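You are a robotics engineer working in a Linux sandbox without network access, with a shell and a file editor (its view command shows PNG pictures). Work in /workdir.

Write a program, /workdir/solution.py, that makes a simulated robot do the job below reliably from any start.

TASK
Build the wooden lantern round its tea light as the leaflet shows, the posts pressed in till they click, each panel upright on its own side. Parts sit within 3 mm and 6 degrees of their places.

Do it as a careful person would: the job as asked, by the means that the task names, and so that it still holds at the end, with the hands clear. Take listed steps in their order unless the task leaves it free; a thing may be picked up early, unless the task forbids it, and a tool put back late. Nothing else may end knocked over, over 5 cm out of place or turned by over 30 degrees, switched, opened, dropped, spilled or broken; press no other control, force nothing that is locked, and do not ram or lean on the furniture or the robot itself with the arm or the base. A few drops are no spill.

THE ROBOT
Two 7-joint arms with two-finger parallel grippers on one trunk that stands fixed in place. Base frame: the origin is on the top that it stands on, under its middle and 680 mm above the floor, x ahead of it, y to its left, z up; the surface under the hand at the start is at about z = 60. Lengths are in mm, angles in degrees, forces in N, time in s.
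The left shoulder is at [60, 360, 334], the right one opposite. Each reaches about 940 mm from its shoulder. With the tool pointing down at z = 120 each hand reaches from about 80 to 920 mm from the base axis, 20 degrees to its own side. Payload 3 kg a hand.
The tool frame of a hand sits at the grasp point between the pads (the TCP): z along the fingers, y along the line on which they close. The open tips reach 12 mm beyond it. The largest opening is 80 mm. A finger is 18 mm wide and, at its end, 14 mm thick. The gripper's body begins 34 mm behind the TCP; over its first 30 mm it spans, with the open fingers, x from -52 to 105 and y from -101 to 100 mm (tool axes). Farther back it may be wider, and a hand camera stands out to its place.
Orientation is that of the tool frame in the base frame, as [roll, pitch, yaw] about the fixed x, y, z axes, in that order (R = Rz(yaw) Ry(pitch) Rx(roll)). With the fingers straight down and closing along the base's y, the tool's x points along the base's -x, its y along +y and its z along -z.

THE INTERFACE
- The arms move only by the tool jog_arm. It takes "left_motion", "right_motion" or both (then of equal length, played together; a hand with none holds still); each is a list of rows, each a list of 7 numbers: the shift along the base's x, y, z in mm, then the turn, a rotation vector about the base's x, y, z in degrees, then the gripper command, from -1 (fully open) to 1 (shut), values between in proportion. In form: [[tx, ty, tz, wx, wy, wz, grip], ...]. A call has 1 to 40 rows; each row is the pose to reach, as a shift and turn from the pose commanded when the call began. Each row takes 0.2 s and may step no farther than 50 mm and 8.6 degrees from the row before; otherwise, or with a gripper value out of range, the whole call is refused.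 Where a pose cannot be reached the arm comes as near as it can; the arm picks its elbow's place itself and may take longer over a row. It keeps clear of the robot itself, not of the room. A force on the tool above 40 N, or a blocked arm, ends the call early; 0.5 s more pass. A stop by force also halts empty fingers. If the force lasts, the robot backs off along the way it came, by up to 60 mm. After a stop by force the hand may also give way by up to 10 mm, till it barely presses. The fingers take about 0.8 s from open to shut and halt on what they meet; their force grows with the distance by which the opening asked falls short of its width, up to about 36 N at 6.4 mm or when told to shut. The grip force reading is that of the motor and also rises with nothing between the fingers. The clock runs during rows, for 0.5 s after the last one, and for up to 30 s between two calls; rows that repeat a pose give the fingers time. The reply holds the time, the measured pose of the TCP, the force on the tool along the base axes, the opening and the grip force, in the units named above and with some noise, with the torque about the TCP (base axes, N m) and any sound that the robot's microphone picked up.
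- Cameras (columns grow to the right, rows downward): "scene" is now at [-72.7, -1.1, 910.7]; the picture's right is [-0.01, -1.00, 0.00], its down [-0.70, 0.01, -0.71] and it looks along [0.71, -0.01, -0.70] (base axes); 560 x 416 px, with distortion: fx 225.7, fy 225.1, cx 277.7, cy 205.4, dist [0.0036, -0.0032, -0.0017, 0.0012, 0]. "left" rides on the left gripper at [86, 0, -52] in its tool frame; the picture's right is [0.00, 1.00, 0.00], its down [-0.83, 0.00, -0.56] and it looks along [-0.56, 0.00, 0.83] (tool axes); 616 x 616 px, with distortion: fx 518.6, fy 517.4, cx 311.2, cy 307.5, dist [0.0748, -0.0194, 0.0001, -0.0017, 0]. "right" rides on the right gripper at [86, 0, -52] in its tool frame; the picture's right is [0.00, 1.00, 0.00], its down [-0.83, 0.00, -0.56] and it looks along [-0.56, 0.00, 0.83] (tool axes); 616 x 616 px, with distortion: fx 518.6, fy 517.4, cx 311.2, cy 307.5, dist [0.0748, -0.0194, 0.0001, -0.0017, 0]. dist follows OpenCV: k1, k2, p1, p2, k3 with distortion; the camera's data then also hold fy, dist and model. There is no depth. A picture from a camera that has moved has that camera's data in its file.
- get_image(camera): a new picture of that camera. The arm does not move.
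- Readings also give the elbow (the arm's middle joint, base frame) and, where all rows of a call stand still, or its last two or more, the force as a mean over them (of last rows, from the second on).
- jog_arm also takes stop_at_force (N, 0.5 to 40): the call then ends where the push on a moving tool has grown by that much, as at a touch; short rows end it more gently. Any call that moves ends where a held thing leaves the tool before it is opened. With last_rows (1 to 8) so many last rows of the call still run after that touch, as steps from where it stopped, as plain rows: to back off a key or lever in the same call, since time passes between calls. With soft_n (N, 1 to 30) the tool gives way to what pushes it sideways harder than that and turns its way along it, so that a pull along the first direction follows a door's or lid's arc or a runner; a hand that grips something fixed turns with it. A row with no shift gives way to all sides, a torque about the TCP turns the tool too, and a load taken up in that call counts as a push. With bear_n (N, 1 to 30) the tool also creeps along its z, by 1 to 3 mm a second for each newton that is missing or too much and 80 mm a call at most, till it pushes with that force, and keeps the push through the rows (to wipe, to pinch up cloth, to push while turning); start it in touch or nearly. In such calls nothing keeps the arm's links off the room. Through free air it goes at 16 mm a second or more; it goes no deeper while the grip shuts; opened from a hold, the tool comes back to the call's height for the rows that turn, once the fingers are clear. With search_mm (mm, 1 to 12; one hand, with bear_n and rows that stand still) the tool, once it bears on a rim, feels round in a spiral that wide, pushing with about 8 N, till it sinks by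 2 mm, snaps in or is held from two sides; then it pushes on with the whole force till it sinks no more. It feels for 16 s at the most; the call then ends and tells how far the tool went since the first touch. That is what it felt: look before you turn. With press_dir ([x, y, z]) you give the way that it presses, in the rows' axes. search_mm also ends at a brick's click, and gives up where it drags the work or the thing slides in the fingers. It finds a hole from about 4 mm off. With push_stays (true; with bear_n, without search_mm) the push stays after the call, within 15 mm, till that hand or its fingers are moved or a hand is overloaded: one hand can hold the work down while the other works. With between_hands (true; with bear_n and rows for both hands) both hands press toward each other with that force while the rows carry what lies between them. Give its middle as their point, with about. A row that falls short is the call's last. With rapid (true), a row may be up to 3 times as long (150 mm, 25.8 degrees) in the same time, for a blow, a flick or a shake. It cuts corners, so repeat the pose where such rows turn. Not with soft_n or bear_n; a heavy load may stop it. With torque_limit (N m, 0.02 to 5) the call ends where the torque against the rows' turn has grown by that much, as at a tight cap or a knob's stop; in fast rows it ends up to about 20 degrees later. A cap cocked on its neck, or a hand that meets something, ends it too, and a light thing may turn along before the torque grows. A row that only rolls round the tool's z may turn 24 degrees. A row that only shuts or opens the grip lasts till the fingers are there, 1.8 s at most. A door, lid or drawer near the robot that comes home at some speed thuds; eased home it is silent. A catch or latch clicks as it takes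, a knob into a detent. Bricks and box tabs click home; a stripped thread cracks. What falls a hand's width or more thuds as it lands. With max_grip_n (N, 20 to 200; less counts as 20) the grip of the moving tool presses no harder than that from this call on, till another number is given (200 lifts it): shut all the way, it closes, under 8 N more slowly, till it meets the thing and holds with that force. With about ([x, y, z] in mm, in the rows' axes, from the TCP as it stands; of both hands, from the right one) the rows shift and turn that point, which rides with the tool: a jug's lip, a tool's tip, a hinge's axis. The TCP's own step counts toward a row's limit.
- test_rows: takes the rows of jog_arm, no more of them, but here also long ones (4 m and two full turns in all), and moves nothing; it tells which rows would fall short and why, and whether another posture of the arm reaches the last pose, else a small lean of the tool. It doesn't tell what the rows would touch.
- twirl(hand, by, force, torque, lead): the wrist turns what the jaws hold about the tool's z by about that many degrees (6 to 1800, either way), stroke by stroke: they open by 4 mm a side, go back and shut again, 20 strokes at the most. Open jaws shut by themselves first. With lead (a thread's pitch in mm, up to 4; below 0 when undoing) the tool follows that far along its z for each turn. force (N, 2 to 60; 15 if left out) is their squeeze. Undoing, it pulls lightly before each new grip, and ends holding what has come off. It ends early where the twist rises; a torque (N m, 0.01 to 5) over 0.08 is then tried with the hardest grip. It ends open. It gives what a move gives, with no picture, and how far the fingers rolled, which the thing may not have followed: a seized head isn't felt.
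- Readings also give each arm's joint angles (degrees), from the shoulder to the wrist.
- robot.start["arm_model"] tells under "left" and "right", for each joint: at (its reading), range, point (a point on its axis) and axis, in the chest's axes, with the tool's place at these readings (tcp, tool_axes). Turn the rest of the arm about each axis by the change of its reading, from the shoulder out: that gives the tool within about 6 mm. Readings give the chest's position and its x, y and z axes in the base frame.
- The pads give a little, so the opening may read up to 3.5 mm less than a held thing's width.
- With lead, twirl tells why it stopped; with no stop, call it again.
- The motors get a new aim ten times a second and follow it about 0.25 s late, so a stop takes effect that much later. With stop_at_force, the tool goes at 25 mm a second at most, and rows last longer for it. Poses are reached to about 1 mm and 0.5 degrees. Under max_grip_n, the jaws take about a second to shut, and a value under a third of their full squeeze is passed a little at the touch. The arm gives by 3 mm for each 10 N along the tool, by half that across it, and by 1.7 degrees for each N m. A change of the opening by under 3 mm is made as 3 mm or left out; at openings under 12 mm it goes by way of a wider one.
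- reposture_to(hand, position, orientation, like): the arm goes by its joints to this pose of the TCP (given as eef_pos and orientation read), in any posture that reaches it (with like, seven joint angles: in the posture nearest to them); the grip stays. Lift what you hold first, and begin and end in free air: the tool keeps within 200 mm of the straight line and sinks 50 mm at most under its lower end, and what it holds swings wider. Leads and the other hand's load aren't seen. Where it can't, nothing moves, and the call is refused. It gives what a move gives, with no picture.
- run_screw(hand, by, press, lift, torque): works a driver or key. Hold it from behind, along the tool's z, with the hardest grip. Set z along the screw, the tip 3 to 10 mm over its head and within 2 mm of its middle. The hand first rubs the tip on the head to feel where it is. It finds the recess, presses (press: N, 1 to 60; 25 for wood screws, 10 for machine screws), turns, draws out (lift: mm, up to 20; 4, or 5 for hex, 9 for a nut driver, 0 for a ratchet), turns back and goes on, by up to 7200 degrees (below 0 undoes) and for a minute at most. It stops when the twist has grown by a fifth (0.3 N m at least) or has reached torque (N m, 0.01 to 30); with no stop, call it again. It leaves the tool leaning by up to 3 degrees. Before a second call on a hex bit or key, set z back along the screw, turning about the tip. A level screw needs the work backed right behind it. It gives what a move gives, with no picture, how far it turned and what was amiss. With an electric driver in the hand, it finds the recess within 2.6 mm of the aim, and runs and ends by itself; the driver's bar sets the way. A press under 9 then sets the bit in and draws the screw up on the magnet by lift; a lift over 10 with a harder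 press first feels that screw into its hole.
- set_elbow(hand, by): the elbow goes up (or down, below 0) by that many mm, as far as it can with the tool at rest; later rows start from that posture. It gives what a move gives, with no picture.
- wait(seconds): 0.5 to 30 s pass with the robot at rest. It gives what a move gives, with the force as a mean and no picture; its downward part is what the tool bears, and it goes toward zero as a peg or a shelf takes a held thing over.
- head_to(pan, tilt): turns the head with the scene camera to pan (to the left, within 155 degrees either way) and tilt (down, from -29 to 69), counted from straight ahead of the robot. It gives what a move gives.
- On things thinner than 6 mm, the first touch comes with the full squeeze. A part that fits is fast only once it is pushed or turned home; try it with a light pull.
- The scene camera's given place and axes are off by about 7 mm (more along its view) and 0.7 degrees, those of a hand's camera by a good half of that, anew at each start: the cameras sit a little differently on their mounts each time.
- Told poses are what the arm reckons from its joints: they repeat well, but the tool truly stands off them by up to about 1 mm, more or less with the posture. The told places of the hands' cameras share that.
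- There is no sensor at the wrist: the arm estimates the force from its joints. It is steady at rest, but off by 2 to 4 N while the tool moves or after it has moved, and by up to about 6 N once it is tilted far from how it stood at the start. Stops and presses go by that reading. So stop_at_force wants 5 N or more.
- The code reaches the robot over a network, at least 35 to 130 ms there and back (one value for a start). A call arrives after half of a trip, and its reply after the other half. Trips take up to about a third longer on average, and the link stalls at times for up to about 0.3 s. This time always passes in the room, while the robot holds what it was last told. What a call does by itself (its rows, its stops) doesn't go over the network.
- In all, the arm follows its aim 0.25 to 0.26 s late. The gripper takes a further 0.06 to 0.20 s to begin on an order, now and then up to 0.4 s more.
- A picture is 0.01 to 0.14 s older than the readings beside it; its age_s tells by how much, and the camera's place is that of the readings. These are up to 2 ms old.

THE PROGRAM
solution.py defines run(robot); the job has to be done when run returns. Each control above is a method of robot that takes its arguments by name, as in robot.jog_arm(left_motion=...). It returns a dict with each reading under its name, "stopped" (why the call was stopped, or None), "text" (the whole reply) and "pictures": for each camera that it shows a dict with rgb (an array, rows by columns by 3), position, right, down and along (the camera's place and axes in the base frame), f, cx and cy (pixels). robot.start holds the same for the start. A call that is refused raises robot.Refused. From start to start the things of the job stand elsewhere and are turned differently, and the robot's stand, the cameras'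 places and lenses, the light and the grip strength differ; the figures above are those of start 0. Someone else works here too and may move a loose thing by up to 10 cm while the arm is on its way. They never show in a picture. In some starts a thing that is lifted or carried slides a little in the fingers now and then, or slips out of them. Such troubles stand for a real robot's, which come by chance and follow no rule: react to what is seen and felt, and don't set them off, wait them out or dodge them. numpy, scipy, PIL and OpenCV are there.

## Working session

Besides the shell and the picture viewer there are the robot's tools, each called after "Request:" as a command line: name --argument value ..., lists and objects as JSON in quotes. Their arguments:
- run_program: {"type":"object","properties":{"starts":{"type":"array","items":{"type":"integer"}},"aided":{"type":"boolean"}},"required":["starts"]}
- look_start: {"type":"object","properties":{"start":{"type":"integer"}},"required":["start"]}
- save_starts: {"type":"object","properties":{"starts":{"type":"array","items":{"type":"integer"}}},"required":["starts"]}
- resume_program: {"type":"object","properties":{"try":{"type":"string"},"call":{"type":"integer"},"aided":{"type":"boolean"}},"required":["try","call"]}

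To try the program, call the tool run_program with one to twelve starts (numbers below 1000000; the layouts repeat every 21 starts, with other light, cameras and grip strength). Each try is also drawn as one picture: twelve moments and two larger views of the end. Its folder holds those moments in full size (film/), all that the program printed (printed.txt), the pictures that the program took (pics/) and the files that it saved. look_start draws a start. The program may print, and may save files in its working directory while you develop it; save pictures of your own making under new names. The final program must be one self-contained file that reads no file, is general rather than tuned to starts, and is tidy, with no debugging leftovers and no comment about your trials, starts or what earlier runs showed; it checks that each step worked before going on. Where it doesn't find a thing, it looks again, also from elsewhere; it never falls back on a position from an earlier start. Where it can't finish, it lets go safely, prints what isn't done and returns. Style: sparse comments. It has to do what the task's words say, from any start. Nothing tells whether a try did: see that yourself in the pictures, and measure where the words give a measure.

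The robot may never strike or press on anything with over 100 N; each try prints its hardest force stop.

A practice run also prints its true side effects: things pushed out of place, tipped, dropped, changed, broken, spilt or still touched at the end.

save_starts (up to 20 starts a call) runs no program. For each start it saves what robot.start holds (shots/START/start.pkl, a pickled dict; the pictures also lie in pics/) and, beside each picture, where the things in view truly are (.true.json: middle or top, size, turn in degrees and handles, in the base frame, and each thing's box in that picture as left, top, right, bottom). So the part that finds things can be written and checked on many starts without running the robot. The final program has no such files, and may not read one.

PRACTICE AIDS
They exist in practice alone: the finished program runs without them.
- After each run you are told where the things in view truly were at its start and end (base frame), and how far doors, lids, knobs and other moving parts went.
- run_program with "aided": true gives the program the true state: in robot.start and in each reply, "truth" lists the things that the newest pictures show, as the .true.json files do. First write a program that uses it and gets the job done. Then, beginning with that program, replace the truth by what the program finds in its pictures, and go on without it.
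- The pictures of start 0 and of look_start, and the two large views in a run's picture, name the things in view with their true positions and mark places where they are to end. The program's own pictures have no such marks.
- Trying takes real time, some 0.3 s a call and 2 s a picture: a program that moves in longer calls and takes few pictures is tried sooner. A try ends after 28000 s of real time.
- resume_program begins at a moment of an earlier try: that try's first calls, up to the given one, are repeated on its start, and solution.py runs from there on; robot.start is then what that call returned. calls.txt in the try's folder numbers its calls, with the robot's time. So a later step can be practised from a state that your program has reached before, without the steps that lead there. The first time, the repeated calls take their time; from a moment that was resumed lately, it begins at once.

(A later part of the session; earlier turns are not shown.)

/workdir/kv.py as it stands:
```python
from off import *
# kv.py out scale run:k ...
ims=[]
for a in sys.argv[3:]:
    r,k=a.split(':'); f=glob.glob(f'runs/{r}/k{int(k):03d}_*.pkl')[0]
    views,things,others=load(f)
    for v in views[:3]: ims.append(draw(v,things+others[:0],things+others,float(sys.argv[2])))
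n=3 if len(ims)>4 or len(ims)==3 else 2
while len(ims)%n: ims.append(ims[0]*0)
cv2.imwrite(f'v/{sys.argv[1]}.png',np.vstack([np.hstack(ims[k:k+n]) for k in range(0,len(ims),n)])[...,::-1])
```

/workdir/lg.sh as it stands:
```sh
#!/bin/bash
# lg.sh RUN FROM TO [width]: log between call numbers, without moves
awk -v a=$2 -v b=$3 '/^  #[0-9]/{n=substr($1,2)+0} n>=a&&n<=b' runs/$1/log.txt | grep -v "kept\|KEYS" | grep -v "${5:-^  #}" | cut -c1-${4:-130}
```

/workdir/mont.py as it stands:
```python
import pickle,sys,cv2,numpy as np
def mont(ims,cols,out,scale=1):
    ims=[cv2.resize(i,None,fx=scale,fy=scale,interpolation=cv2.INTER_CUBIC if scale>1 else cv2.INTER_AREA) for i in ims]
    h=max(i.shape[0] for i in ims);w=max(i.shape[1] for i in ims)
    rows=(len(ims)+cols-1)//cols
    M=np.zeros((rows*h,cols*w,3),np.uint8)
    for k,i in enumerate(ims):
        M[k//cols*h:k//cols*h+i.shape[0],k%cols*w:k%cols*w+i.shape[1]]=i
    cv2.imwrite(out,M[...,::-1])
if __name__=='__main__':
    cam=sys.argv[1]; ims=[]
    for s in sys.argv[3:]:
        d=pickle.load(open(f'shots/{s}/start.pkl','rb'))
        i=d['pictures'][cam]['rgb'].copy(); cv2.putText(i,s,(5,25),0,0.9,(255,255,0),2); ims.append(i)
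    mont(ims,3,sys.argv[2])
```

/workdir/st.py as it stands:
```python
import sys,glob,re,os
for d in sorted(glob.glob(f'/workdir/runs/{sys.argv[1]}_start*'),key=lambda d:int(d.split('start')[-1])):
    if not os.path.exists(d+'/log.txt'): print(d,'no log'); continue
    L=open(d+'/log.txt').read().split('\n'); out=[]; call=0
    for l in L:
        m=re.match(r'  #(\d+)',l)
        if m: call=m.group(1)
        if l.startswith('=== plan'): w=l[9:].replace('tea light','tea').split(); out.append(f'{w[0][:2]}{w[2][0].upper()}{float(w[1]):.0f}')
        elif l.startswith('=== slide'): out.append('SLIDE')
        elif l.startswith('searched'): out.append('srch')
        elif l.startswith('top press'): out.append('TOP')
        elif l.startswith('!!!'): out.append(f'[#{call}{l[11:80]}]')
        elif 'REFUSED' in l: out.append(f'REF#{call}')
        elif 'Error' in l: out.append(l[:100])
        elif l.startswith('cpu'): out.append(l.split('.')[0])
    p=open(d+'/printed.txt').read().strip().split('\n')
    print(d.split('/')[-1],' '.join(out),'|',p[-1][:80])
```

Request:
run_program --starts '[0,1,7,10,11,12,13,14,15,16,18,19]' --aided true

```text
start 0: the program ran to its end; ended at 389 s after 201 calls; force stops 0; side effects: none; picture: runs/014_start0/film.png
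truly, at the start (base frame, mm): lantern base middle [876.0, 58.0, 66.0], turned 86.0 degrees; battery tea light middle [664.0, -14.0, 78.0], turned 26.0 degrees; fir panel middle [622.0, 153.0, 109.0], turned 96.0 degrees; house panel middle [612.0, 257.0, 109.0], turned 96.0 degrees; star panel middle [663.0, -257.0, 109.0], turned 111.0 degrees; heart panel middle [625.0, -160.0, 109.0], turned 111.0 degrees; lantern roof middle [841.0, 255.0, 77.0], turned -40.0 degrees; corner post middle [838.0, -247.0, 118.0], turned 93.0 degrees; corner post middle [778.0, -250.0, 118.0], turned 93.0 degrees; corner post middle [835.0, -187.0, 118.0], turned 93.0 degrees; corner post middle [775.0, -190.0, 118.0], turned 93.0 degrees; leaflet middle [506.0, -650.0, 193.0], turned 90.0 degrees; foiled travel journal middle [485.0, -940.0, 67.0], turned 94.0 degrees; leaflet middle [456.0, -40.0, 193.0], turned 93.0 degrees; panel holder middle [617.0, 205.0, 71.0], turned 96.0 degrees; letter a type middle [683.0, -590.0, 72.0], turned 99.0 degrees
truly, at the end (base frame, mm): lantern base middle [730.0, 76.0, 66.0], turned 93.0 degrees; battery tea light middle [729.0, 76.0, 85.0], turned 87.0 degrees; fir panel middle [622.0, 153.0, 109.0], turned 96.0 degrees; house panel middle [612.0, 257.0, 109.0], turned 96.0 degrees; star panel middle [663.0, -257.0, 109.0], turned 111.0 degrees; heart panel middle [625.0, -160.0, 109.0], turned 111.0 degrees; lantern roof middle [841.0, 255.0, 77.0], turned -40.0 degrees; corner post middle [837.0, -247.0, 118.0], turned 93.0 degrees; corner post middle [777.0, -249.0, 118.0], turned 95.0 degrees; corner post middle [834.0, -187.0, 118.0], turned 93.0 degrees; corner post middle [775.0, -189.0, 118.0], turned 93.0 degrees; leaflet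 middle [506.0, -650.0, 193.0], turned 90.0 degrees
Trying again: the lantern is not where it was.
Trying again: the lantern is not where it was.
Trying again: the lantern is not where it was.
Trying again: the lantern is not where it was.
Trying again: the lantern is not where it was.
Trying again: the lantern is not where it was.
Not done: post, post, post, post, fir, house, star, heart, roof.

start 1: the simulator could not run this start; take another

start 7: the simulator could not run this start; take another

start 10: the program ran to its end; ended at 627 s after 395 calls; force stops 1, the hardest at 43 N; side effects: none; picture: runs/014_start10/film.png
truly, at the start (base frame, mm): lantern base middle [200.0, -96.0, 6.0], turned -47.0 degrees; battery tea light middle [568.0, -330.0, 18.0], turned -103.0 degrees; fir panel middle [411.0, -226.0, 49.0], turned -91.0 degrees; house panel middle [409.0, -330.0, 49.0], turned -91.0 degrees; star panel middle [366.0, 190.0, 49.0], turned -84.0 degrees; heart panel middle [377.0, 86.0, 49.0], turned -84.0 degrees; lantern roof middle [274.0, -354.0, 17.0], turned 67.0 degrees; corner post middle [203.0, 194.0, 58.0], turned -93.0 degrees; corner post middle [263.0, 191.0, 58.0], turned -93.0 degrees; corner post middle [200.0, 134.0, 58.0], turned -93.0 degrees; corner post middle [259.0, 131.0, 58.0], turned -93.0 degrees; leaflet middle [592.0, -26.0, 133.0], turned -95.0 degrees; panel holder middle [371.0, 138.0, 11.0], turned -84.0 degrees; panel holder middle [410.0, -278.0, 11.0], turned -91.0 degrees; letter t type middle [355.0, 360.0, 12.0], turned -97.0 degrees; post holder middle [231.0, 162.0, 11.0], turned -93.0 degrees
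truly, at the end (base frame, mm): lantern base middle [365.0, -81.0, 6.0], turned -46.0 degrees; battery tea light middle [366.0, -81.0, 25.0], turned 10.0 degrees; fir panel middle [411.0, -226.0, 49.0], turned -91.0 degrees; house panel middle [409.0, -330.0, 49.0], turned -91.0 degrees; star panel middle [366.0, 190.0, 49.0], turned -84.0 degrees; heart panel middle [377.0, 86.0, 49.0], turned -84.0 degrees; lantern roof middle [274.0, -354.0, 17.0], turned 67.0 degrees; corner post middle [203.0, 194.0, 58.0], turned -93.0 degrees; corner post middle [353.0, -121.0, 21.0], turned 59.0 degrees; corner post middle [391.0, -116.0, 35.0], turned -46.0 degrees; corner post middle [305.0, -80.0, 57.0], turned -46.0 degrees; leaflet middle [544.0, 600.0, 133.0], turned -90.0 degrees
Trying again: the post slipped out of the fingers.
Trying again: the right hand did not get through: stopped in row 1 (right hand): the force on the tool passed its limit at 43 N (the readings are from after the stop); the commanded pose is now the measured one.
Trying again: the right hand did not get through: None.
Trying again: the right hand did not get through: None.
Trying again: the right hand did not get through: None.
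Trying again: the post does not show in its seat.
Not done: post, post, post, fir, house, star, heart, roof.

start 11: the program ran to its end; ended at 883 s after 516 calls; force stops 0; side effects: none; picture: runs/014_start11/film.png
truly, at the start (base frame, mm): lantern base middle [254.0, -21.0, 6.0], turned -117.0 degrees; battery tea light middle [440.0, -18.0, 18.0], turned -92.0 degrees; fir panel middle [416.0, -154.0, 49.0], turned -75.0 degrees; house panel middle [442.0, -254.0, 49.0], turned -75.0 degrees; star panel middle [418.0, 225.0, 49.0], turned -76.0 degrees; heart panel middle [443.0, 124.0, 49.0], turned -76.0 degrees; lantern roof middle [276.0, -285.0, 17.0], turned 67.0 degrees; corner post middle [218.0, 183.0, 58.0], turned -56.0 degrees; corner post middle [268.0, 216.0, 58.0], turned -56.0 degrees; corner post middle [251.0, 133.0, 58.0], turned -56.0 degrees; corner post middle [301.0, 166.0, 58.0], turned -56.0 degrees; leaflet middle [604.0, -117.0, 133.0], turned -88.0 degrees; leaflet middle [544.0, 600.0, 133.0], turned -90.0 degrees; panel holder middle [430.0, 175.0, 11.0], turned -76.0 degrees; letter t type middle [355.0, 360.0, 12.0], turned -97.0 degrees; brass heart middle [367.0, 420.0, 12.0], turned -86.0 degrees
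truly, at the end (base frame, mm): lantern base middle [253.0, -21.0, 6.0], turned -117.0 degrees; battery tea light middle [253.0, -20.0, 25.0], turned -96.0 degrees; fir panel middle [416.0, -154.0, 49.0], turned -75.0 degrees; house panel middle [442.0, -254.0, 49.0], turned -75.0 degrees; star panel middle [418.0, 225.0, 49.0], turned -76.0 degrees; heart panel middle [443.0, 124.0, 49.0], turned -76.0 degrees; lantern roof middle [276.0, -285.0, 17.0], turned 67.0 degrees; corner post middle [235.0, 36.0, 57.0], turned -27.0 degrees; corner post middle [272.0, -77.0, 57.0], turned 63.0 degrees; corner post middle [197.0, -39.0, 57.0], turned -27.0 degrees; corner post middle [158.0, -89.0, 13.0], turned -139.0 degrees; leaflet middle [544.0, 600.0, 133.0], turned -90.0 degrees
Trying again: the post slipped out of the fingers.
Trying again: the post is not where it was.
Trying again: the post was not found.
Trying again: the post is not where it was.
Trying again: the post was not found.
Trying again: the post was not found.
Trying again: the post was not found.
Trying again: the post was not found.
Not done: post, fir, house, star, heart, roof.

start 12: the simulator could not run this start; take another

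start 13: the program ran to its end; ended at 343 s after 167 calls; force stops 1, the hardest at 40 N; side effects: none; picture: runs/014_start13/film.png
truly, at the start (base frame, mm): lantern base middle [171.0, -4.0, 6.0], turned -178.0 degrees; battery tea light middle [293.0, -83.0, 18.0], turned 10.0 degrees; fir panel middle [441.0, -253.0, 49.0], turned -92.0 degrees; house panel middle [438.0, -357.0, 49.0], turned -92.0 degrees; star panel middle [411.0, 118.0, 49.0], turned -117.0 degrees; heart panel middle [363.0, 26.0, 49.0], turned -117.0 degrees; lantern roof middle [215.0, -214.0, 17.0], turned 123.0 degrees; corner post middle [198.0, 214.0, 58.0], turned -95.0 degrees; corner post middle [258.0, 209.0, 58.0], turned -95.0 degrees; corner post middle [193.0, 154.0, 58.0], turned -95.0 degrees; corner post middle [253.0, 149.0, 58.0], turned -95.0 degrees; leaflet middle [590.0, -9.0, 133.0], turned -91.0 degrees; panel holder middle [440.0, -305.0, 11.0], turned -92.0 degrees; panel holder middle [387.0, 72.0, 11.0], turned -117.0 degrees; letter t type middle [355.0, 360.0, 12.0], turned -97.0 degrees; brass heart middle [367.0, 420.0, 12.0], turned -86.0 degrees
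truly, at the end (base frame, mm): lantern base middle [171.0, -4.0, 6.0], turned -178.0 degrees; battery tea light middle [171.0, -4.0, 25.0], turned 2.0 degrees; fir panel middle [441.0, -253.0, 49.0], turned -92.0 degrees; house panel middle [438.0, -357.0, 49.0], turned -92.0 degrees; star panel middle [411.0, 118.0, 49.0], turned -117.0 degrees; heart panel middle [363.0, 26.0, 49.0], turned -117.0 degrees; lantern roof middle [215.0, -214.0, 17.0], turned 123.0 degrees; corner post middle [198.0, 214.0, 58.0], turned -95.0 degrees; corner post middle [258.0, 209.0, 58.0], turned -95.0 degrees; corner post middle [193.0, 154.0, 58.0], turned -95.0 degrees; corner post middle [253.0, 148.0, 58.0], turned -95.0 degrees; leaflet middle [544.0, 600.0, 133.0], turned -90.0 degrees
Trying again: the right hand did not get through: stopped in row 2 (right hand): the force on the tool passed its limit at 40 N (the readings are from after the stop); the commanded pose is now the measured one.
Trying again: the lantern is not where it was.
Trying again: the lantern is not where it was.
Trying again: the lantern is not where it was.
Trying again: the lantern is not where it was.
Trying again: the lantern is not where it was.
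Not done: post, post, post, post, fir, house, star, heart, roof.

start 14: the program ran to its end; ended at 776 s after 495 calls; force stops 0; side effects: none; picture: runs/014_start14/film.png
truly, at the start (base frame, mm): lantern base middle [338.0, -58.0, 6.0], turned 176.0 degrees; battery tea light middle [130.0, -29.0, 18.0], turned -132.0 degrees; fir panel middle [445.0, -196.0, 49.0], turned -90.0 degrees; house panel middle [445.0, -300.0, 49.0], turned -90.0 degrees; star panel middle [379.0, 193.0, 49.0], turned -111.0 degrees; heart panel middle [342.0, 95.0, 49.0], turned -111.0 degrees; lantern roof middle [232.0, -268.0, 17.0], turned -25.0 degrees; corner post middle [132.0, 121.0, 58.0], turned -74.0 degrees; corner post middle [189.0, 137.0, 58.0], turned -74.0 degrees; corner post middle [148.0, 63.0, 58.0], turned -74.0 degrees; corner post middle [206.0, 79.0, 58.0], turned -74.0 degrees; panel holder middle [445.0, -248.0, 11.0], turned -90.0 degrees; leaflet middle [594.0, -88.0, 133.0], turned -91.0 degrees; panel holder middle [360.0, 144.0, 11.0], turned -111.0 degrees; letter t type middle [355.0, 360.0, 12.0], turned -97.0 degrees; brass heart middle [367.0, 420.0, 12.0], turned -86.0 degrees
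truly, at the end (base frame, mm): lantern base middle [343.0, -61.0, 6.0], turned 177.0 degrees; fir panel middle [301.0, -58.0, 57.0], turned -93.0 degrees; heart panel middle [384.0, -63.0, 57.0], turned -93.0 degrees; lantern roof middle [342.0, -60.0, 119.0], turned -93.0 degrees; corner post middle [387.0, -21.0, 57.0], turned -93.0 degrees; corner post middle [298.0, -100.0, 57.0], turned -3.0 degrees; corner post middle [303.0, -16.0, 57.0], turned -93.0 degrees; corner post middle [382.0, -105.0, 57.0], turned -94.0 degrees; leaflet middle [544.0, 600.0, 133.0], turned -90.0 degrees
Trying again: the post is not where it was.
Trying again: the post is not where it was.
The lantern is built.

start 15: the program ran to its end; ended at 837 s after 613 calls; force stops 0; side effects: none; picture: runs/014_start15/film.png
truly, at the start (base frame, mm): lantern base middle [859.0, -31.0, 66.0], turned 79.0 degrees; battery tea light middle [725.0, -9.0, 78.0], turned -178.0 degrees; fir panel middle [638.0, 79.0, 109.0], turned 95.0 degrees; house panel middle [628.0, 182.0, 109.0], turned 95.0 degrees; star panel middle [669.0, -223.0, 109.0], turned 105.0 degrees; heart panel middle [642.0, -122.0, 109.0], turned 105.0 degrees; lantern roof middle [814.0, 223.0, 77.0], turned 179.0 degrees; corner post middle [844.0, -232.0, 118.0], turned 91.0 degrees; corner post middle [784.0, -234.0, 118.0], turned 91.0 degrees; corner post middle [842.0, -172.0, 118.0], turned 91.0 degrees; corner post middle [782.0, -174.0, 118.0], turned 91.0 degrees; panel holder middle [633.0, 131.0, 71.0], turned 95.0 degrees; panel holder middle [656.0, -172.0, 71.0], turned 105.0 degrees; letter t type middle [695.0, -410.0, 72.0], turned 83.0 degrees; leaflet middle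 [461.0, 8.0, 193.0], turned 89.0 degrees; brass heart middle [683.0, -470.0, 72.0], turned 94.0 degrees
truly, at the end (base frame, mm): lantern base middle [742.0, -3.0, 66.0], turned 77.0 degrees; house panel middle [701.0, 6.0, 117.0], turned 77.0 degrees; lantern roof middle [741.0, -4.0, 179.0], turned 167.0 degrees; corner post middle [710.0, 47.0, 117.0], turned 77.0 degrees; corner post middle [774.0, -54.0, 117.0], turned 77.0 degrees; corner post middle [692.0, -35.0, 117.0], turned 77.0 degrees; corner post middle [792.0, 28.0, 117.0], turned 77.0 degrees; leaflet middle [506.0, -650.0, 193.0], turned 90.0 degrees
Trying again: the star slipped out of the fingers.
Trying again: the heart slipped out of the fingers.
Trying again: the heart slipped out of the fingers.
Trying again: the heart slipped out of the fingers.
Trying again: the roof slipped out of the fingers.
The lantern is built.

start 16: the program ran to its end; ended at 158 s after 86 calls; force stops 0; side effects: none; picture: runs/014_start16/film.png
truly, at the start (base frame, mm): lantern base middle [149.0, -5.0, 6.0], turned -127.0 degrees; battery tea light middle [221.0, -365.0, 18.0], turned -21.0 degrees; fir panel middle [443.0, -127.0, 49.0], turned -93.0 degrees; house panel middle [437.0, -231.0, 49.0], turned -93.0 degrees; star panel middle [378.0, 141.0, 49.0], turned -100.0 degrees; heart panel middle [361.0, 38.0, 49.0], turned -100.0 degrees; lantern roof middle [199.0, -209.0, 17.0], turned 7.0 degrees; corner post middle [204.0, 203.0, 58.0], turned -87.0 degrees; corner post middle [264.0, 207.0, 58.0], turned -87.0 degrees; corner post middle [207.0, 143.0, 58.0], turned -87.0 degrees; corner post middle [267.0, 147.0, 58.0], turned -87.0 degrees; leaflet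 middle [596.0, -1.0, 133.0], turned -89.0 degrees; panel holder middle [440.0, -179.0, 11.0], turned -93.0 degrees; letter t type middle [355.0, 360.0, 12.0], turned -97.0 degrees; brass heart middle [367.0, 420.0, 12.0], turned -86.0 degrees; panel holder middle [369.0, 90.0, 11.0], turned -100.0 degrees
truly, at the end (base frame, mm): lantern base middle [327.0, -96.0, 6.0], turned -126.0 degrees; battery tea light middle [221.0, -365.0, 18.0], turned -51.0 degrees; fir panel middle [443.0, -127.0, 49.0], turned -93.0 degrees; house panel middle [437.0, -231.0, 49.0], turned -93.0 degrees; star panel middle [378.0, 141.0, 49.0], turned -100.0 degrees; heart panel middle [361.0, 38.0, 49.0], turned -100.0 degrees; lantern roof middle [138.0, -139.0, 17.0], turned 11.0 degrees; corner post middle [204.0, 203.0, 58.0], turned -87.0 degrees; corner post middle [264.0, 207.0, 58.0], turned -87.0 degrees; corner post middle [207.0, 143.0, 58.0], turned -87.0 degrees; corner post middle [267.0, 147.0, 58.0], turned -87.0 degrees; leaflet middle [544.0, 600.0, 133.0], turned -90.0 degrees
Trying again: no clear way for the left arm.
Trying again: no clear way for the left arm.
Trying again: no clear way for the left arm.
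Trying again: no clear way for the left arm.
Trying again: no clear way for the left arm.
Trying again: no clear way for the left arm.
Not done: tea light, post, post, post, post, fir, house, star, heart, roof.

start 18: the simulator could not run this start; take another

start 19: the program ran to its end; ended at 710 s after 493 calls; force stops 0; side effects: none; picture: runs/014_start19/film.png
truly, at the start (base frame, mm): lantern base middle [196.0, -96.0, 6.0], turned -61.0 degrees; battery tea light middle [367.0, -149.0, 18.0], turned 1.0 degrees; fir panel middle [435.0, -257.0, 49.0], turned -88.0 degrees; house panel middle [439.0, -361.0, 49.0], turned -88.0 degrees; star panel middle [371.0, 215.0, 49.0], turned -75.0 degrees; heart panel middle [399.0, 114.0, 49.0], turned -75.0 degrees; lantern roof middle [281.0, -273.0, 17.0], turned -47.0 degrees; corner post middle [136.0, 120.0, 58.0], turned -53.0 degrees; corner post middle [184.0, 156.0, 58.0], turned -53.0 degrees; corner post middle [173.0, 72.0, 58.0], turned -53.0 degrees; corner post middle [220.0, 109.0, 58.0], turned -53.0 degrees; leaflet middle [600.0, -51.0, 133.0], turned -87.0 degrees; panel holder middle [385.0, 164.0, 11.0], turned -75.0 degrees; panel holder middle [437.0, -309.0, 11.0], turned -88.0 degrees; letter t type middle [355.0, 360.0, 12.0], turned -97.0 degrees; brass heart middle [367.0, 420.0, 12.0], turned -86.0 degrees
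truly, at the end (base frame, mm): lantern base middle [363.0, -38.0, 6.0], turned -64.0 degrees; fir panel middle [325.0, -57.0, 57.0], turned -64.0 degrees; star panel middle [344.0, -1.0, 57.0], turned -154.0 degrees; lantern roof middle [363.0, -39.0, 119.0], turned 26.0 degrees; corner post middle [419.0, -58.0, 57.0], turned 26.0 degrees; corner post middle [307.0, -19.0, 57.0], turned -65.0 degrees; corner post middle [382.0, 18.0, 57.0], turned -64.0 degrees; corner post middle [343.0, -95.0, 57.0], turned -64.0 degrees; leaflet middle [544.0, 600.0, 133.0], turned -90.0 degrees
Trying again: the tea light is not where it was.
The lantern is built.
```

```bash
cd /workdir; python st.py 014 | cut -c1-420; for s in 10 11 15; do echo == $s; grep -n -B7 "slipped" runs/014_start$s/log.txt | grep -v "kept\|track" | cut -c1-160; done
```

```text
014_start0 teL7 REF#56 SLIDE poR5 [#118 the lantern is not where it was] REF#124 [#135 the lantern is not where it was] [#148 the lantern is not where it was] REF#154 [#165 the lantern is not where it was] [#178 the lantern is not where it was] [#191 the lantern is not where it was] cpu 117 | Not done: post, post, post, post, fir, house, star, heart, roof.
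014_start1  | 
014_start7  | 
014_start10 teR4 SLIDE poR2 srch poR2 [#169 the post slipped out of the fingers] poR2 [#220 the right hand did not get through: stopped in row 1 (right hand): t] [#255 the right hand did not get through: None] [#290 the right hand did not get through: None] [#325 the right hand did not get through: None] srch TOP [#392 the post does not show in its seat] cpu 138 | Not done: post, post, post, fir, house, star, heart, 
014_start11 teL2 poR2 [#103 the post slipped out of the fingers] poR2 [#134 the post is not where it was] poR2 poR4 srch poR3 [#368 the post was not found] poR3 [#402 the post is not where it was] [#431 the post was not found] [#458 the post was not found] [#485 the post was not found] [#512 the post was not found] cpu 143 | Not done: post, fir, house, star, heart, roof.
014_start12  | 
014_start13 teL3 SLIDE [#91 the right hand did not get through: stopped in row 2 (right hand): t] poL4 [#110 the lantern is not where it was] [#122 the lantern is not where it was] [#134 the lantern is not where it was] [#146 the lantern is not where it was] [#158 the lantern is not where it was] cpu 126 | Not done: post, post, post, post, fir, house, star, heart, roof.
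014_start14 teL4 poR2 srch poR1 srch poR3 [#175 the post is not where it was] poR3 srch poR3 [#232 the post is not where it was] poR3 fiL1 hoL1 stR1 heR1 roL2 srch cpu 133 | The lantern is built.
014_start15 SLIDE teR5 SLIDE poR4 srch poR2 srch poR2 poR2 srch fiL2 hoL0 stR4 [#381 the star slipped out of the fingers] stR4 heR0 [#444 the heart slipped out of the fingers] heR0 [#468 the heart slipped out of the fingers] heR0 [#494 the heart slipped out of the fingers] heL2 roL2 [#562 the roof slipped out of the fingers] roL2 cpu 144 | The lantern is built.
014_start16 SLIDE teL8 [#78 no clear way for the left arm] [#79 no clear way for the left arm] [#79 no clear way for the left arm] [#79 no clear way for the left arm] [#79 no clear way for the left arm] [#79 no clear way for the left arm] cpu 126 | Not done: tea light, post, post, post, post, fir, house, star, heart, roof.
014_start18  | 
014_start19 teL1 [#47 the tea light is not where it was] teL1 SLIDE poR1 poR1 poR2 srch poL5 fiL0 hoR2 stR1 heR1 roL1 srch cpu 141 | The lantern is built.
== 10
296-load [-0.29  0.03 -0.55 -0.04 -0.42 -0.  ] (0.74, 66)
297-load [-0.22  0.01 -0.26 -0.03 -0.01  0.01] (0.74, 64)
298-  #169 t284.6 jog r [  -0.26    0.34 -102.28    0.17   -0.07   -0.31    1.  ] -> [ 361.7 -141.9  159. ] F [-0.2 -0.6  1.2] w 0.00 28.70  stopped in row 3 (r
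299-    TEXT heard: thud
300-    TEXT stopped in row 3 (right hand): the held thing left the tool; the commanded pose is now the measured one
301-      TRUE corner post 354 -128 21 33 90
302:!!! TROUBLE the post slipped out of the fingers
== 11
186-load [-1.3  -0.01  0.1  -0.09 -0.29  0.25] (0.83, 64)
187-load [-0.56 -0.    0.   -0.02 -0.01  0.  ] (0.79, 64)
188-  #103 t222.0 jog r [  -0.64   -0.32 -101.77   -0.1    -0.13    0.17    1.  ] -> [196.4 -39.7 124.1] F [ 0.5 -0.8 -0.7] w 0.00 23.00  stopped in row 5 (righ
189-    KEYS {'stopped in row 5 (right hand)': 'the held thing left the tool; the commanded pose is now the measured one'}
190-    TEXT stopped in row 5 (right hand): the held thing left the tool; the commanded pose is now the measured one
191-      TRUE lantern base 254 -21 6 -117 0
192-      TRUE corner post 164 -89 15 -93 97
193:!!! TROUBLE the post slipped out of the fingers
== 15
685-  #379 t531.0 jog r [ 0.73  0.45  0.88 -0.06  0.21  0.36  0.4 ] -> [ 668.3 -221.4  145.9] F [ 0.8 -0.2 -0.3] w 24.10 0.00  
686-  #380 t532.6 jog r [0. 0. 0. 0. 0. 0. 1.] -> [ 668.2 -221.5  145.7] F [ 0.6 -0.3 -0.4] w 4.00 32.80  
687-  #381 t534.0 jog r [ 0.  0. 50.  0.  0.  0.  1.] -> [ 668.3 -221.6  195.9] F [ 1.7  0.4 -1.1] w 0.00 25.50  stopped in row 2 (right hand): the held thing l
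688-    KEYS {'stopped in row 2 (right hand)': 'the held thing left the tool; the commanded pose is now the measured one'}
689-    TEXT stopped in row 2 (right hand): the held thing left the tool; the commanded pose is now the measured one
690-      TRUE star panel 670 -211 109 105 7
691-      TRUE panel holder 655 -172 71 105 0
692:!!! TROUBLE the star slipped out of the fingers
--
794-  #441 t612.5 jog r [ -1.46   3.81 -28.32   0.04  -0.04   0.49   0.4 ] -> [ 642.  -122.1  144. ] F [0.6 0.6 1.5] w 24.10 0.20  
795-  #442 t613.6 jog r [-0.06  0.71  0.68  0.04 -0.04 -0.01  0.4 ] -> [ 642.  -120.9  145. ] F [0.  0.9 0.7] w 24.10 0.20  
796-  #443 t615.2 jog r [0. 0. 0. 0. 0. 0. 1.] -> [ 642.1 -121.   144.9] F [0.  1.1 0.1] w 4.00 33.20  
797-      TRUE heart panel 642 -122 109 106 0
798-  #444 t616.4 jog r [ 0.  0. 50.  0.  0.  0.  1.] -> [ 641.4 -121.4  195.3] F [ 1.3 -0.2 -1. ] w 0.00 25.30  stopped in row 2 (right hand): the held thing l
799-    TEXT stopped in row 2 (right hand): the held thing left the tool; the commanded pose is now the measured one
800-      TRUE heart panel 637 -115 109 105 4
801:!!! TROUBLE the heart slipped out of the fingers
--
829-  #466 t644.7 jog r [ -0.12  -1.22 -29.     0.44  -0.12  -0.67   0.4 ] -> [ 635.8 -109.4  144.5] F [-1.2  0.   0.9] w 24.10 0.00  
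830-  #467 t646.4 jog r [0. 0. 0. 0. 0. 0. 1.] -> [ 635.9 -109.5  144.7] F [-1.6  0.1  0.7] w 4.00 32.70  
831-      TRUE heart panel 638 -115 109 105 0
832-      TRUE panel holder 654 -173 71 106 0
833-  #468 t647.6 jog r [ 0.  0. 50.  0.  0.  0.  1.] -> [ 635.3 -109.6  195. ] F [ 1.2  0.8 -1.5] w 0.00 25.60  stopped in row 2 (right hand): the held thing l
834-    TEXT stopped in row 2 (right hand): the held thing left the tool; the commanded pose is now the measured one
835-      TRUE heart panel 638 -117 109 106 0
836:!!! TROUBLE the heart slipped out of the fingers
--
861-  #491 t677.1 jog r [-0.04  0.04 -0.19  0.22 -0.27 -0.02  0.4 ] -> [ 638.4 -117.1  145.6] F [-0.5  0.8 -1.1] w 24.10 0.00  
862-  #492 t678.0 jog r [-0.23  0.04 -0.49 -0.26  0.32 -0.12  0.4 ] -> [ 638.3 -117.3  144.3] F [-0.9  0.9  0.2] w 24.10 0.10  
863-  #493 t679.8 jog r [0. 0. 0. 0. 0. 0. 1.] -> [ 638.4 -117.3  144.5] F [-0.6  0.6  0.1] w 4.00 33.20  
864-      TRUE heart panel 638 -117 109 106 1
865-  #494 t681.0 jog r [ 0.  0. 50.  0.  0.  0.  1.] -> [ 637.6 -117.1  194.6] F [ 0.3 -0.6  1. ] w 0.00 25.70  stopped in row 2 (right hand): the held thing l
866-    TEXT stopped in row 2 (right hand): the held thing left the tool; the commanded pose is now the measured one
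867-      TRUE heart panel 639 -121 109 106 0
868:!!! TROUBLE the heart slipped out of the fingers
--
973-  #560 t765.6 jog l [-0.53 -0.55  0.67  0.03  0.02 -0.45 -0.15] -> [812.6 221.6  84. ] F [0.7 0.4 1.4] w 46.00 0.10  
974-  #561 t767.3 jog l [0. 0. 0. 0. 0. 0. 1.] -> [812.6 221.6  84. ] F [0.6 0.3 1.5] w 24.10 33.50  
975-      TRUE lantern roof 813 222 77 179 0
976-  #562 t768.5 jog l [ 0.  0. 50.  0.  0.  0.  1.] -> [813.4 221.7 133.8] F [ 0.8 -0.4  1.6] w 0.00 23.00  stopped in row 2 (left hand): the held thing left 
977-    KEYS {'stopped in row 2 (left hand)': 'the held thing left the tool; the commanded pose is now the measured one'}
978-    TEXT stopped in row 2 (left hand): the held thing left the tool; the commanded pose is now the measured one
979-      TRUE lantern roof 815 222 77 179 0
980:!!! TROUBLE the roof slipped out of the fingers
```

```bash
cd /workdir && for s in 10 11 14 15 19; do echo == $s; grep "^load" runs/014_start$s/log.txt | awk 'NR%2==1' | tr -d '[](),' | awk '{m=0; for(i=2;i<=7;i++){a=$i<0?-$i:$i; if(a>m)m=a} if(m>1.2||$8<0.55) print NR, $0}' | head -12; done; echo; ./lg.sh 014_start19 38 47 120 | grep -v review | head -12; ./lg.sh 014_start14 168 176 120 | head; ./lg.sh 014_start14 226 233 120 | head; ./lg.sh 014_start11 126 135 120 | head
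```

```text
== 10
1 load -0.99 -0.09  0.47  0.03 -1.24 -0.01 0.74 37
10 load  1.86 -0.05 -0.61  0.   -0.3   0.02 0.79 70
11 load  1.42 -0.15 -0.67 -0.03  0.25  0.42 0.68 70
12 load  2.82 -0.05  0.5   0.04  1.46  0.01 0.75 70
13 load  2.85 -0.2   0.34  0.08  1.61  0.12 0.66 72
14 load  4.83 -0.14  1.45  0.11  2.93  0.03 0.70 72
15 load  6.75 -0.17  1.61  0.08  4.78  0.09 0.67 72
16 load  7.35 -0.01  1.36  0.02  4.92 -0.07 0.69 72
17 load  8.31 -0.01  1.46 -0.01  5.57 -0.07 0.60 72
18 load 10.22 -0.21  0.62  0.11  6.78 -0.17 0.65 72
== 11
1 load -1.38  0.09  0.61 -0.18 -0.88  0.09 0.84 37
4 load -1.3  -0.01  0.1  -0.09 -0.29  0.25 0.83 64
== 14
1 load -0.94  0.01 -0.   -0.46 -1.23  0.15 0.63 37
2 load -1.96  0.22  1.1  -0.91 -1.36  0.3  0.63 37
16 load  0.78  0.13 -3.75  0.08 -1.38 -0.   0.92 85
17 load  0.61 -0.01 -3.21  0.11 -1.29 -0.02 0.93 85
18 load  1.19  0.02 -3.    0.1  -0.94 -0.01 0.91 84
19 load -0.    0.08 -3.33  0.   -1.22  0.18 0.90 82
20 load  0.12  0.02 -2.94  0.04 -1.28  0.06 0.88 82
21 load  1.92  0.05 -1.95  0.04 -0.1   0.05 0.90 81
29 load -1.26  0.12  0.24  0.09  0.21  0.08 0.63 107
== 15
18 load  0.25  0.03 -1.35  0.01 -0.48 -0.04 0.96 59
19 load -1.03 -0.13  1.61  0.08  0.3   0.3  0.93 62
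20 load -0.71 -0.2   1.24  0.1   0.23  0.19 0.94 60
22 load -1.38  0.12 -1.76 -0.09 -0.52  0.02 0.95 59
23 load -0.82 -0.   -1.46 -0.05 -1.05  0.09 0.95 58
== 19
16 load  0.2   0.09 -1.4  -0.04 -0.52 -0.09 0.95 60
17 load  0.21  0.02 -1.25 -0.04 -0.5  -0.02 0.96 60
18 load -0.04 -0.   -1.26 -0.02 -0.62  0.01 0.96 59
20 load -1.04  0.15  2.66 -0.18  0.84 -0.08 0.89 58
21 load -0.87  0.12  2.49 -0.12  0.82 -0.13 0.91 58
22 load  0.07  0.06 -1.65 -0.06 -0.39 -0.03 0.96 58
23 load  0.25  0.06 -1.34 -0.02 -0.53 -0.05 0.98 58
28 load  0.66  0.03 -0.36 -0.52 -0.14 -0.93 0.47 92
30 load -0.23  0.4  -0.21 -0.22 -0.19 -0.51 0.49 91

   find leaflet 0.98 [543.32 600.43  -0.69] -89.95
   find leaflet 0.98 [600.94 -50.78  -0.24] -87.01
   find post holder 0.77 [177.96 114.77  -1.72] 37.40
   find panel holder 0.85 [ 437.1  -309.38   -1.71] 92.40
   find panel holder 0.84 [384.55 164.76  -1.29] 105.29
   find base 0.96 [195.46 -96.52  -1.56] 29.14
   find roof 0.94 [ 280.78 -273.27   -1.46] 42.70
   find tea light 0.94 [ 366.34 -149.09   -0.62] -1.68
   find fir 0.86 [ 435.   -257.47    2.76] 92.51
   find house 0.81 [ 439.4  -361.7     3.16] 92.58
   find star 0.92 [370.93 215.03   3.16] 105.47
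   find heart 0.86 [398.29 114.43   3.32] 105.20
track post 0.86 96 [ 0.95 -0.54 -0.   -0.1  -0.03 -0.18] [148.25  62.21   4.17] 16.08
track post 0.92 78 [ 0.08 -0.17  0.25 -0.12 -0.   -0.23] [148.33  62.04   4.41] 15.85
track post 0.60 72 [-0.05  0.04  0.22 -0.02 -0.   -0.57] [148.28  62.08   4.63] 15.28
   find post 0.90 [148.4   62.59   3.89] 15.96
!!! TROUBLE the post is not where it was
track post 0.87 96 [ 1.43 -0.76 -0.01 -0.09 -0.02  0.13] [132.17 119.83   3.92] 16.33
track post 0.93 78 [ 0.03 -0.2   0.19 -0.11  0.01 -0.33] [132.2  119.63   4.11] 16.00
track post 0.49 72 [-0.06  0.02  0.4  -0.03  0.   -0.54] [132.14 119.65   4.51] 15.46
   find post 0.88 [132.29 120.23   3.87] 15.88
!!! TROUBLE the post is not where it was
   review post holder 0.80 156 [ 0.56  0.5  -0.06  0.03  0.    0.08]
   review panel holder 0.98 57 [ 1.1   0.21 -0.    0.   -0.02 -0.15]
   review panel holder 0.76 171 [-0.15  0.35 -0.16  0.03  0.01 -0.05]
   review lantern 0.83 580 [ 0.16 -0.04 -0.27  0.02  0.03 -0.02]
   review roof 0.85 283 [-0.23  0.71  0.6  -0.04  0.06 -0.11]
   review fir 0.84 97 [-0.08  0.26 -0.09  0.01 -0.    0.34]
   review house 0.87 90 [ 0.92  1.13 -0.01  0.   -0.   -4.23]
   review post 0.71 116 [ 0.8   0.38 -0.03  0.   -0.02 -0.59]
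   review post 0.90 87 [ 0.83  0.41  0.01  0.   -0.02 -0.55]
   review post 0.87 124 [ 0.79 -0.06  0.04 -0.01  0.    0.11]
```

```bash
cd /workdir && ./lg.sh 014_start16 36 79 150 XXX | grep -v "review\|^load" | tail -42; ./lg.sh 014_start13 82 92 150 XXX | tail -12
```

```text
  #43 t78.5 jog l [0. 0. 0. 0. 0. 0. 1.] -> [348.6  59.8 326.4] F [-0.8  0.4  0.3] w 0.00 26.70  
  #44 t83.5 rep l [192.06 -38.91 131.17] -> [191.9 -38.9 131.1] F [-0.4  0.1 -1.3] w 0.00 26.70 6.30 
track base 0.72 183 [ 0.53 -0.16  0.18 -0.   -0.08 -0.  ] [149.31  -4.87  -0.42] 53.36
  #47 t86.4 jog l [-16.53  -2.62 -46.87  -0.09   0.2   -0.     1.  ] -> [175.6 -41.2  84.4] F [-1.1 -0.8 -0.2] w 0.00 26.30  
track base 0.75 146 [-0.06  0.02  0.25 -0.   -0.15 -0.03] [149.26  -4.86  -0.16] 53.33
  #50 t89.3 jog l [-11.1   -2.08 -29.64  -0.11  -0.45  -0.1    1.  ] -> [164.6 -44.3  54.5] F [0.2 1.4 0.2] w 0.00 26.30  
track base 0.75 103 [-0.03 -0.08  0.03  0.02 -0.07 -0.  ] [149.22  -4.94  -0.14] 53.33
  #53 t93.0 jog l [ -9.69  -0.45 -26.26   0.03  -0.    -0.07   1.  ] -> [154.9 -43.9  28.9] F [-1.4  0.3  1. ] w 0.00 26.70  
  #54 t94.0 jog l [ 0.01 -0.65 -0.56  0.03 -0.   -0.07  1.  ] -> [154.4 -44.2  27.3] F [-1.8  0.9  0.5] w 0.00 26.60  
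  #55 t94.9 jog l [ 0.51 -0.35  1.04  0.03 -0.   -0.07  1.  ] -> [155.6 -44.4  28.9] F [-1.8  1.7  0.2] w 0.00 26.90  
  #56 t96.3 jog l [0. 0. 0. 0. 0. 0. 1.] -> [155.6 -44.4  28.8] F [-1.6  1.4  0. ] w 0.00 26.60  
  #57 t97.9 jog l [-0. -0. -7.  0.  0.  0.  1.] -> [155.9 -45.5  26.9] F [-2.5  2.8 10.1] w 0.00 26.20  
  #58 t106.7 jog l [180. -90.   0.   0.   0.   0.   1.] -> [ 335.4 -136.    26.6] F [-3.7  3.3  8. ] w 0.00 26.30  
      TRUE lantern base 327 -96 6 -126 0
  #59 t107.7 jog l [ 0.  0. 10.  0.  0.  0.  1.] -> [ 335.4 -134.6   32.3] F [-0.7  0.5 -1.2] w 0.00 26.70  
  #60 t109.0 jog l [0.   0.   0.   0.   0.   0.   0.65] -> [ 335.4 -135.1   32.4] F [-0.9  0.8 -0.7] w 14.10 0.00  
  #61 t110.8 jog l [  0.     0.   119.94   0.     0.     0.     0.65] -> [ 334.9 -134.7  152.2] F [-0.7  1.  -2.9] w 14.10 0.00  
   find base 0.71 [328.11 -94.92  -0.67] 54.36
track base 0.70 187 [-0.01  0.    0.13 -0.02 -0.    0.  ] [328.1  -94.91  -0.54] 54.36
=== plan tea light 7.76 left 0 [31.4  53.18 43.06 96.8   4.32 32.02 96.33] [-9.42 35.16 29.  ]
  #64 t114.9 jog l [ 0.   0.   0.   0.   0.   0.  -0.4] -> [ 335. -135.  152.] F [-0.8  0.9 -2.7] w 56.20 0.00  
  #65 t117.1 rep l [ 269.26 -322.54  106.42] -> [ 269.7 -322.4  106.1] F [-1.4  0.3 -1.3] w 56.20 0.00 2.30 
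      TRUE lantern roof 138 -139 17 11 0
track tea light 0.88 47 [ 0.93  0.03  0.4  -0.01  0.01 -0.08] [ 221.52 -365.1    -0.66] 11.09
  #68 t120.0 jog l [-21.28 -19.4  -39.74  -0.02  -0.11   0.05  -0.4 ] -> [ 248.5 -341.5   67. ] F [-0.9  1.9 -0.3] w 56.20 0.10  
track tea light 0.85 32 [-0.06  0.05  1.01 -0.01  0.    0.13] [ 221.47 -365.05    0.35] 11.23
  #71 t122.9 jog l [-14.34 -12.88 -25.51  -0.03  -0.11   0.18  -0.4 ] -> [ 233.8 -355.1   41.1] F [-1.2  1.3 -1.4] w 56.20 0.10  
track tea light 0.67 47 [-0.17  0.07  0.45 -0.    0.02  0.91] [ 221.3  -364.98    0.79] 12.13
  #74 t126.5 jog l [-12.39 -10.07 -21.91   0.01   0.47   0.7   -0.4 ] -> [ 221.  -364.4   18.8] F [-0.8  1.6 -0.9] w 56.20 0.00  
  #75 t127.6 jog l [ 0.31 -0.57  0.49 -0.09 -0.15  0.25 -0.4 ] -> [ 221.6 -365.5   19.7] F [-1.   0.7 -0.3] w 56.20 0.00  
  #76 t128.6 jog l [-0.29  0.53 -0.41 -0.03 -0.09 -0.31 -0.4 ] -> [ 221.5 -365.6   19.5] F [-0.5  0.7  0.1] w 56.20 0.30  
  #77 t130.4 jog l [0. 0. 0. 0. 0. 0. 1.] -> [ 221.5 -365.5   19.4] F [-0.6  0.6 -0.1] w 36.10 33.30  
  #78 t131.7 jog l [ 0.  0. 50.  0.  0.  0.  1.] -> [ 220.7 -364.8   69.7] F [-1.4  1.4 -2. ] w 36.10 34.20  
      TRUE battery tea light 221 -365 68 -21 0
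!!! TROUBLE no clear way for the left arm
  #79 t135.4 jog l [  0.     0.   105.32   0.     0.     0.     1.  ] -> [ 221.2 -364.7  174.8] F [ 0.2  2.6 -0.9] w 36.10 34.40  
      TRUE battery tea light 221 -365 173 -21 0
!!! TROUBLE no clear way for the left arm
!!! TROUBLE no clear way for the left arm
!!! TROUBLE no clear way for the left arm
!!! TROUBLE no clear way for the left arm
!!! TROUBLE no clear way for the left arm
track lantern 0.80 196 [-0.26 -0.16 -0.23 -0.   -0.   -0.09] [170.38  -3.59  -0.49] 2.12
  #85 t200.6 jog r [-14.89  -9.31 -47.55   0.06  -0.07   0.02  -0.4 ] -> [187.8   7.1  82.3] F [ 2.7 -0.3  0.5] w 56.00 0.00  
track lantern 0.84 194 [ 0.08 -0.07  0.37 -0.   -0.06  0.  ] [170.46  -3.66  -0.12] 2.13
  #88 t203.4 jog r [ -9.4   -5.72 -29.92   0.05  -0.13   0.03  -0.4 ] -> [178.9   1.6  52.9] F [ 2.3 -1.6  1.2] w 56.00 0.00  
track lantern 0.79 149 [ 0.08  0.08  0.19  0.03 -0.03 -0.02] [170.54  -3.58   0.07] 2.11
  #91 t207.4 jog r [ -8.16  -5.07 -26.23   0.09  -0.16   0.01  -0.4 ] -> [170.5  -3.2  26.7] F [ 2.  -0.3  2. ] w 56.00 0.10  stopped in row 2 (right 
    TEXT stopped in row 2 (right hand): the force on the tool passed its limit at 40 N (the readings are from after the stop); the commanded pose is n
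      TRUE panel holder 440 -305 11 -92 0
!!! TROUBLE the right hand did not get through: stopped in row 2 (right hand): the force on the tool passed its limit at 40 N (the readings are from a
  #92 t209.4 jog r [  0.    0.  125.7   0.    0.    0.   -0.4] -> [170.5  -3.4 152.5] F [1.7 0.1 0.8] w 56.00 0.10  
      TRUE leaflet 544 600 133 -90 0
=== plan post 4.37 left 2 [  34.2    -8.39   -0.36  150.09   15.53   65.77 -160.36] [ 23.51 -23.51  87.75]
```

```bash
cd /workdir && ./lg.sh 014_start13 104 124 150 XXX | grep -v "review\|^load" | head -24; grep -n "kept" runs/014_start13/log.txt | sed -n '12,18p'; ./lg.sh 014_start0 112 119 150 XXX | grep -v "review\|^load" | head -24;  grep -n "kept" runs/014_start0/log.txt | sed -n '13,18p'
```

```text
  #105 t231.3 jog l [-13.44   1.07 -24.48  -0.16   0.35   0.19   0.05] -> [252.1 149.7  93. ] F [-2.1 -0.1 -0.4] w 38.00 0.10  
  #106 t232.2 jog l [-0.24 -0.73  0.22  0.12 -0.38 -0.21  0.05] -> [251.8 148.1  93.1] F [-1.6 -1.2 -1.6] w 38.00 0.00  
  #107 t233.2 jog l [ 0.06  0.87  0.12 -0.04 -0.27 -0.01  0.05] -> [251.9 149.2  93. ] F [ 0.2 -0.9 -3.1] w 38.00 0.10  
  #108 t235.0 jog l [0. 0. 0. 0. 0. 0. 1.] -> [251.9 149.2  93.1] F [ 0.  -0.7 -3. ] w 18.00 44.70  
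      TRUE corner post 253 149 58 -94 0
  #109 t236.2 jog l [ 0.  0. 50.  0.  0.  0.  1.] -> [251.8 149.1 143.5] F [-1.2  1.2 -3.3] w 18.00 44.80  
      TRUE corner post 253 149 109 -94 0
      TRUE post holder 225 182 11 -95 0
  #110 t238.1 rep l [130.14 -47.06 218.97] -> [129.3 -47.2 218.6] F [ 0.5  0.2 -1.9] w 18.00 45.20 4.30 
      TRUE corner post 130 -47 184 -88 0
      TRUE corner post 131 -47 183 -88 0
track lantern 0.00 0 [0. 0. 0. 0. 0. 0.] [170.54  -3.58   0.07] 2.11
!!! TROUBLE the lantern is not where it was
  #113 t242.1 rep l [225.79 -48.25 305.53] -> [225.8 -48.6 305.8] F [-1.  -1.3  0.5] w 18.00 45.20 1.60 
      TRUE corner post 239 -72 283 -150 47
      TRUE panel holder 440 -305 11 -92 0
      TRUE corner post 239 -72 282 -150 47
  #116 t247.1 rep l [301.99 -65.22 286.12] -> [302.  -66.  286.4] F [0.  1.4 0.7] w 18.00 44.90 2.60 
      TRUE corner post 319 -43 265 -53 51
  #119 t252.2 rep l [235.05 -23.82 307.18] -> [235.1 -23.8 307.4] F [-1.2  0.2 -2. ] w 18.00 44.90 0.30 
      TRUE corner post 207 -8 293 60 64
      TRUE corner post 208 -8 293 60 64
   find lantern 0.59 [170.28  -3.23  -1.11] 2.09
  #122 t260.6 rep l [129.97 -46.76 217.8 ] -> [130.1 -46.9 217.5] F [-0.5 -0.1 -1.8] w 18.00 45.10 0.80 
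178:   kept k012_pick
181:   kept k013_pick
184:   kept k014_pick
197:   kept k015_place
217:   kept k016_round
220:   kept k017_place
239:   kept k018_round
  #112 t239.5 jog r [ -1.29  13.53 -23.68  -0.03   0.1   -1.02   0.05] -> [ 777.3 -249.8  153.2] F [-0.8 -1.1  0.7] w 38.10 0.20  
  #113 t240.4 jog r [ 0.41  0.23  0.42 -0.03  0.1  -0.03  0.05] -> [ 778.  -249.9  153.8] F [-2.4 -0.4  1. ] w 38.10 0.00  
  #114 t241.4 jog r [-0.29  0.33 -0.17  0.01 -0.33  0.03  0.05] -> [ 777.7 -249.   153.8] F [-2.1 -0.4  0.4] w 38.10 0.10  
  #115 t243.1 jog r [0. 0. 0. 0. 0. 0. 1.] -> [ 777.8 -249.   153.9] F [-2.1 -0.4  0.5] w 17.80 36.00  
      TRUE corner post 778 -249 118 95 0
  #116 t244.3 jog r [ 0.  0. 50.  0.  0.  0.  1.] -> [ 777.5 -249.2  204.1] F [-1.3  2.  -0.2] w 17.80 35.40  
      TRUE corner post 837 -247 118 93 0
      TRUE corner post 777 -248 168 95 0
      TRUE corner post 834 -187 118 93 0
      TRUE corner post 775 -189 118 93 0
  #117 t246.2 rep r [ 776.72 -248.06  278.67] -> [ 776.7 -247.4  278.1] F [-1.9 -0.9  0.1] w 17.80 35.60 0.50 
      TRUE corner post 776 -247 242 95 0
  #118 t251.3 rep r [770.26 120.57 279.11] -> [770.2 119.9 279.6] F [ 0.8 -0.5 -1.5] w 17.80 35.70 0.70 
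      TRUE corner post 770 120 244 4 0
      TRUE panel holder 617 205 71 96 0
      TRUE corner post 770 120 243 4 0
track lantern 0.00 0 [0. 0. 0. 0. 0. 0.] [730.39  76.03  59.83] 93.50
!!! TROUBLE the lantern is not where it was
197:   kept k013_pick
200:   kept k014_pick
218:   kept k015_place
244:   kept k016_round
247:   kept k017_place
266:   kept k018_round
```

```bash
cd /workdir && grep -n "kept.*round" runs/014_start10/log.txt runs/014_start11/log.txt | head -8; cat lib.py | head -60; ls shots/3 shots/3/pics
```

```text
runs/014_start10/log.txt:316:   kept k025_round
runs/014_start10/log.txt:333:   kept k026_round
runs/014_start10/log.txt:347:   kept k027_round
runs/014_start10/log.txt:420:   kept k033_round
runs/014_start10/log.txt:438:   kept k034_round
runs/014_start10/log.txt:457:   kept k035_round
runs/014_start10/log.txt:497:   kept k038_round
runs/014_start10/log.txt:514:   kept k039_round
import types,pickle,glob,time,sys,json,os,numpy as np,cv2
from mont import mont
np.set_printoptions(precision=2,suppress=True,linewidth=190)
S=types.ModuleType('S'); S.note=lambda *a:None; S.keep=lambda *a:None; exec(compile(''.join(open(f).read() for f in sorted(glob.glob('/workdir/src/[a-y]_*.py'))),'all','exec'),S.__dict__)
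KIND={'lantern base':'base','battery tea light':'tea light','lantern roof':'roof','corner post':'post','panel holder':'panel holder','post holder':'post holder','leaflet':'leaflet',**{n+' panel':n for n in S.PANELS}}
def truth_things(tr):
    return [S.Thing(KIND[t['name']],S.pose([*t['centre'][:2],t['foot_top_z'][0]],t['yaw'])) for t in tr if t['name'] in KIND and abs(t['centre'][1])<560]
def survey(s):
    LOG,r,st=pickle.load(open(f'/workdir/runs/007_start{s}/survey.pkl','rb')); M={h:np.zeros(6) for h in S.HANDS}
    return [S.View(p,T,w,M[h]) for h,p,T,w,tr in LOG],M,truth_things(r['truth'] or LOG[0][4]),st
def draw(view,things,others=None,sc=1.5):
    im=cv2.resize(view.image.astype(np.uint8),None,fx=sc,fy=sc,interpolation=cv2.INTER_CUBIC)
    for t in things:
        for v,e in S.sightings([view],t,others if others is not None else things):
            sn=S.Scan(v,t,e,3); m,w=sn.nearest(1.5)
            for p,k in zip(view.project(sn.points)[0],w):
                cv2.circle(im,(int(round(((p[0]+.5)*sc-.5)*16)),int(round(((p[1]+.5)*sc-.5)*16))),14,(0,255,0) if k>.5 else (255,0,255),-1,cv2.LINE_AA,4)
    return im[::-1,::-1].copy()
shots/3:
pics
start.pkl

shots/3/pics:
000_left.json
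000_left.png
000_left.true.json
000_right.json
000_right.png
000_right.true.json
000_scene.json
000_scene.png
000_scene.true.json
```

```bash
cd /workdir && python kv.py a 0.8 014_start10:25 014_start11:$(grep "kept.*round" runs/014_start11/log.txt | head -1 | sed 's/.*k0*\([0-9]*\)_.*/\1/') && python - <<'E'
import cv2,numpy as np
ims=[cv2.resize(cv2.imread(f'/workdir/shots/{s}/pics/000_left.png'),(200,200),interpolation=cv2.INTER_AREA) for s in range(32)]
cv2.imwrite('/workdir/v/b.png',np.vstack([np.hstack(ims[k:k+8]) for k in range(0,32,8)]))
E
```

```text
(no output)
```

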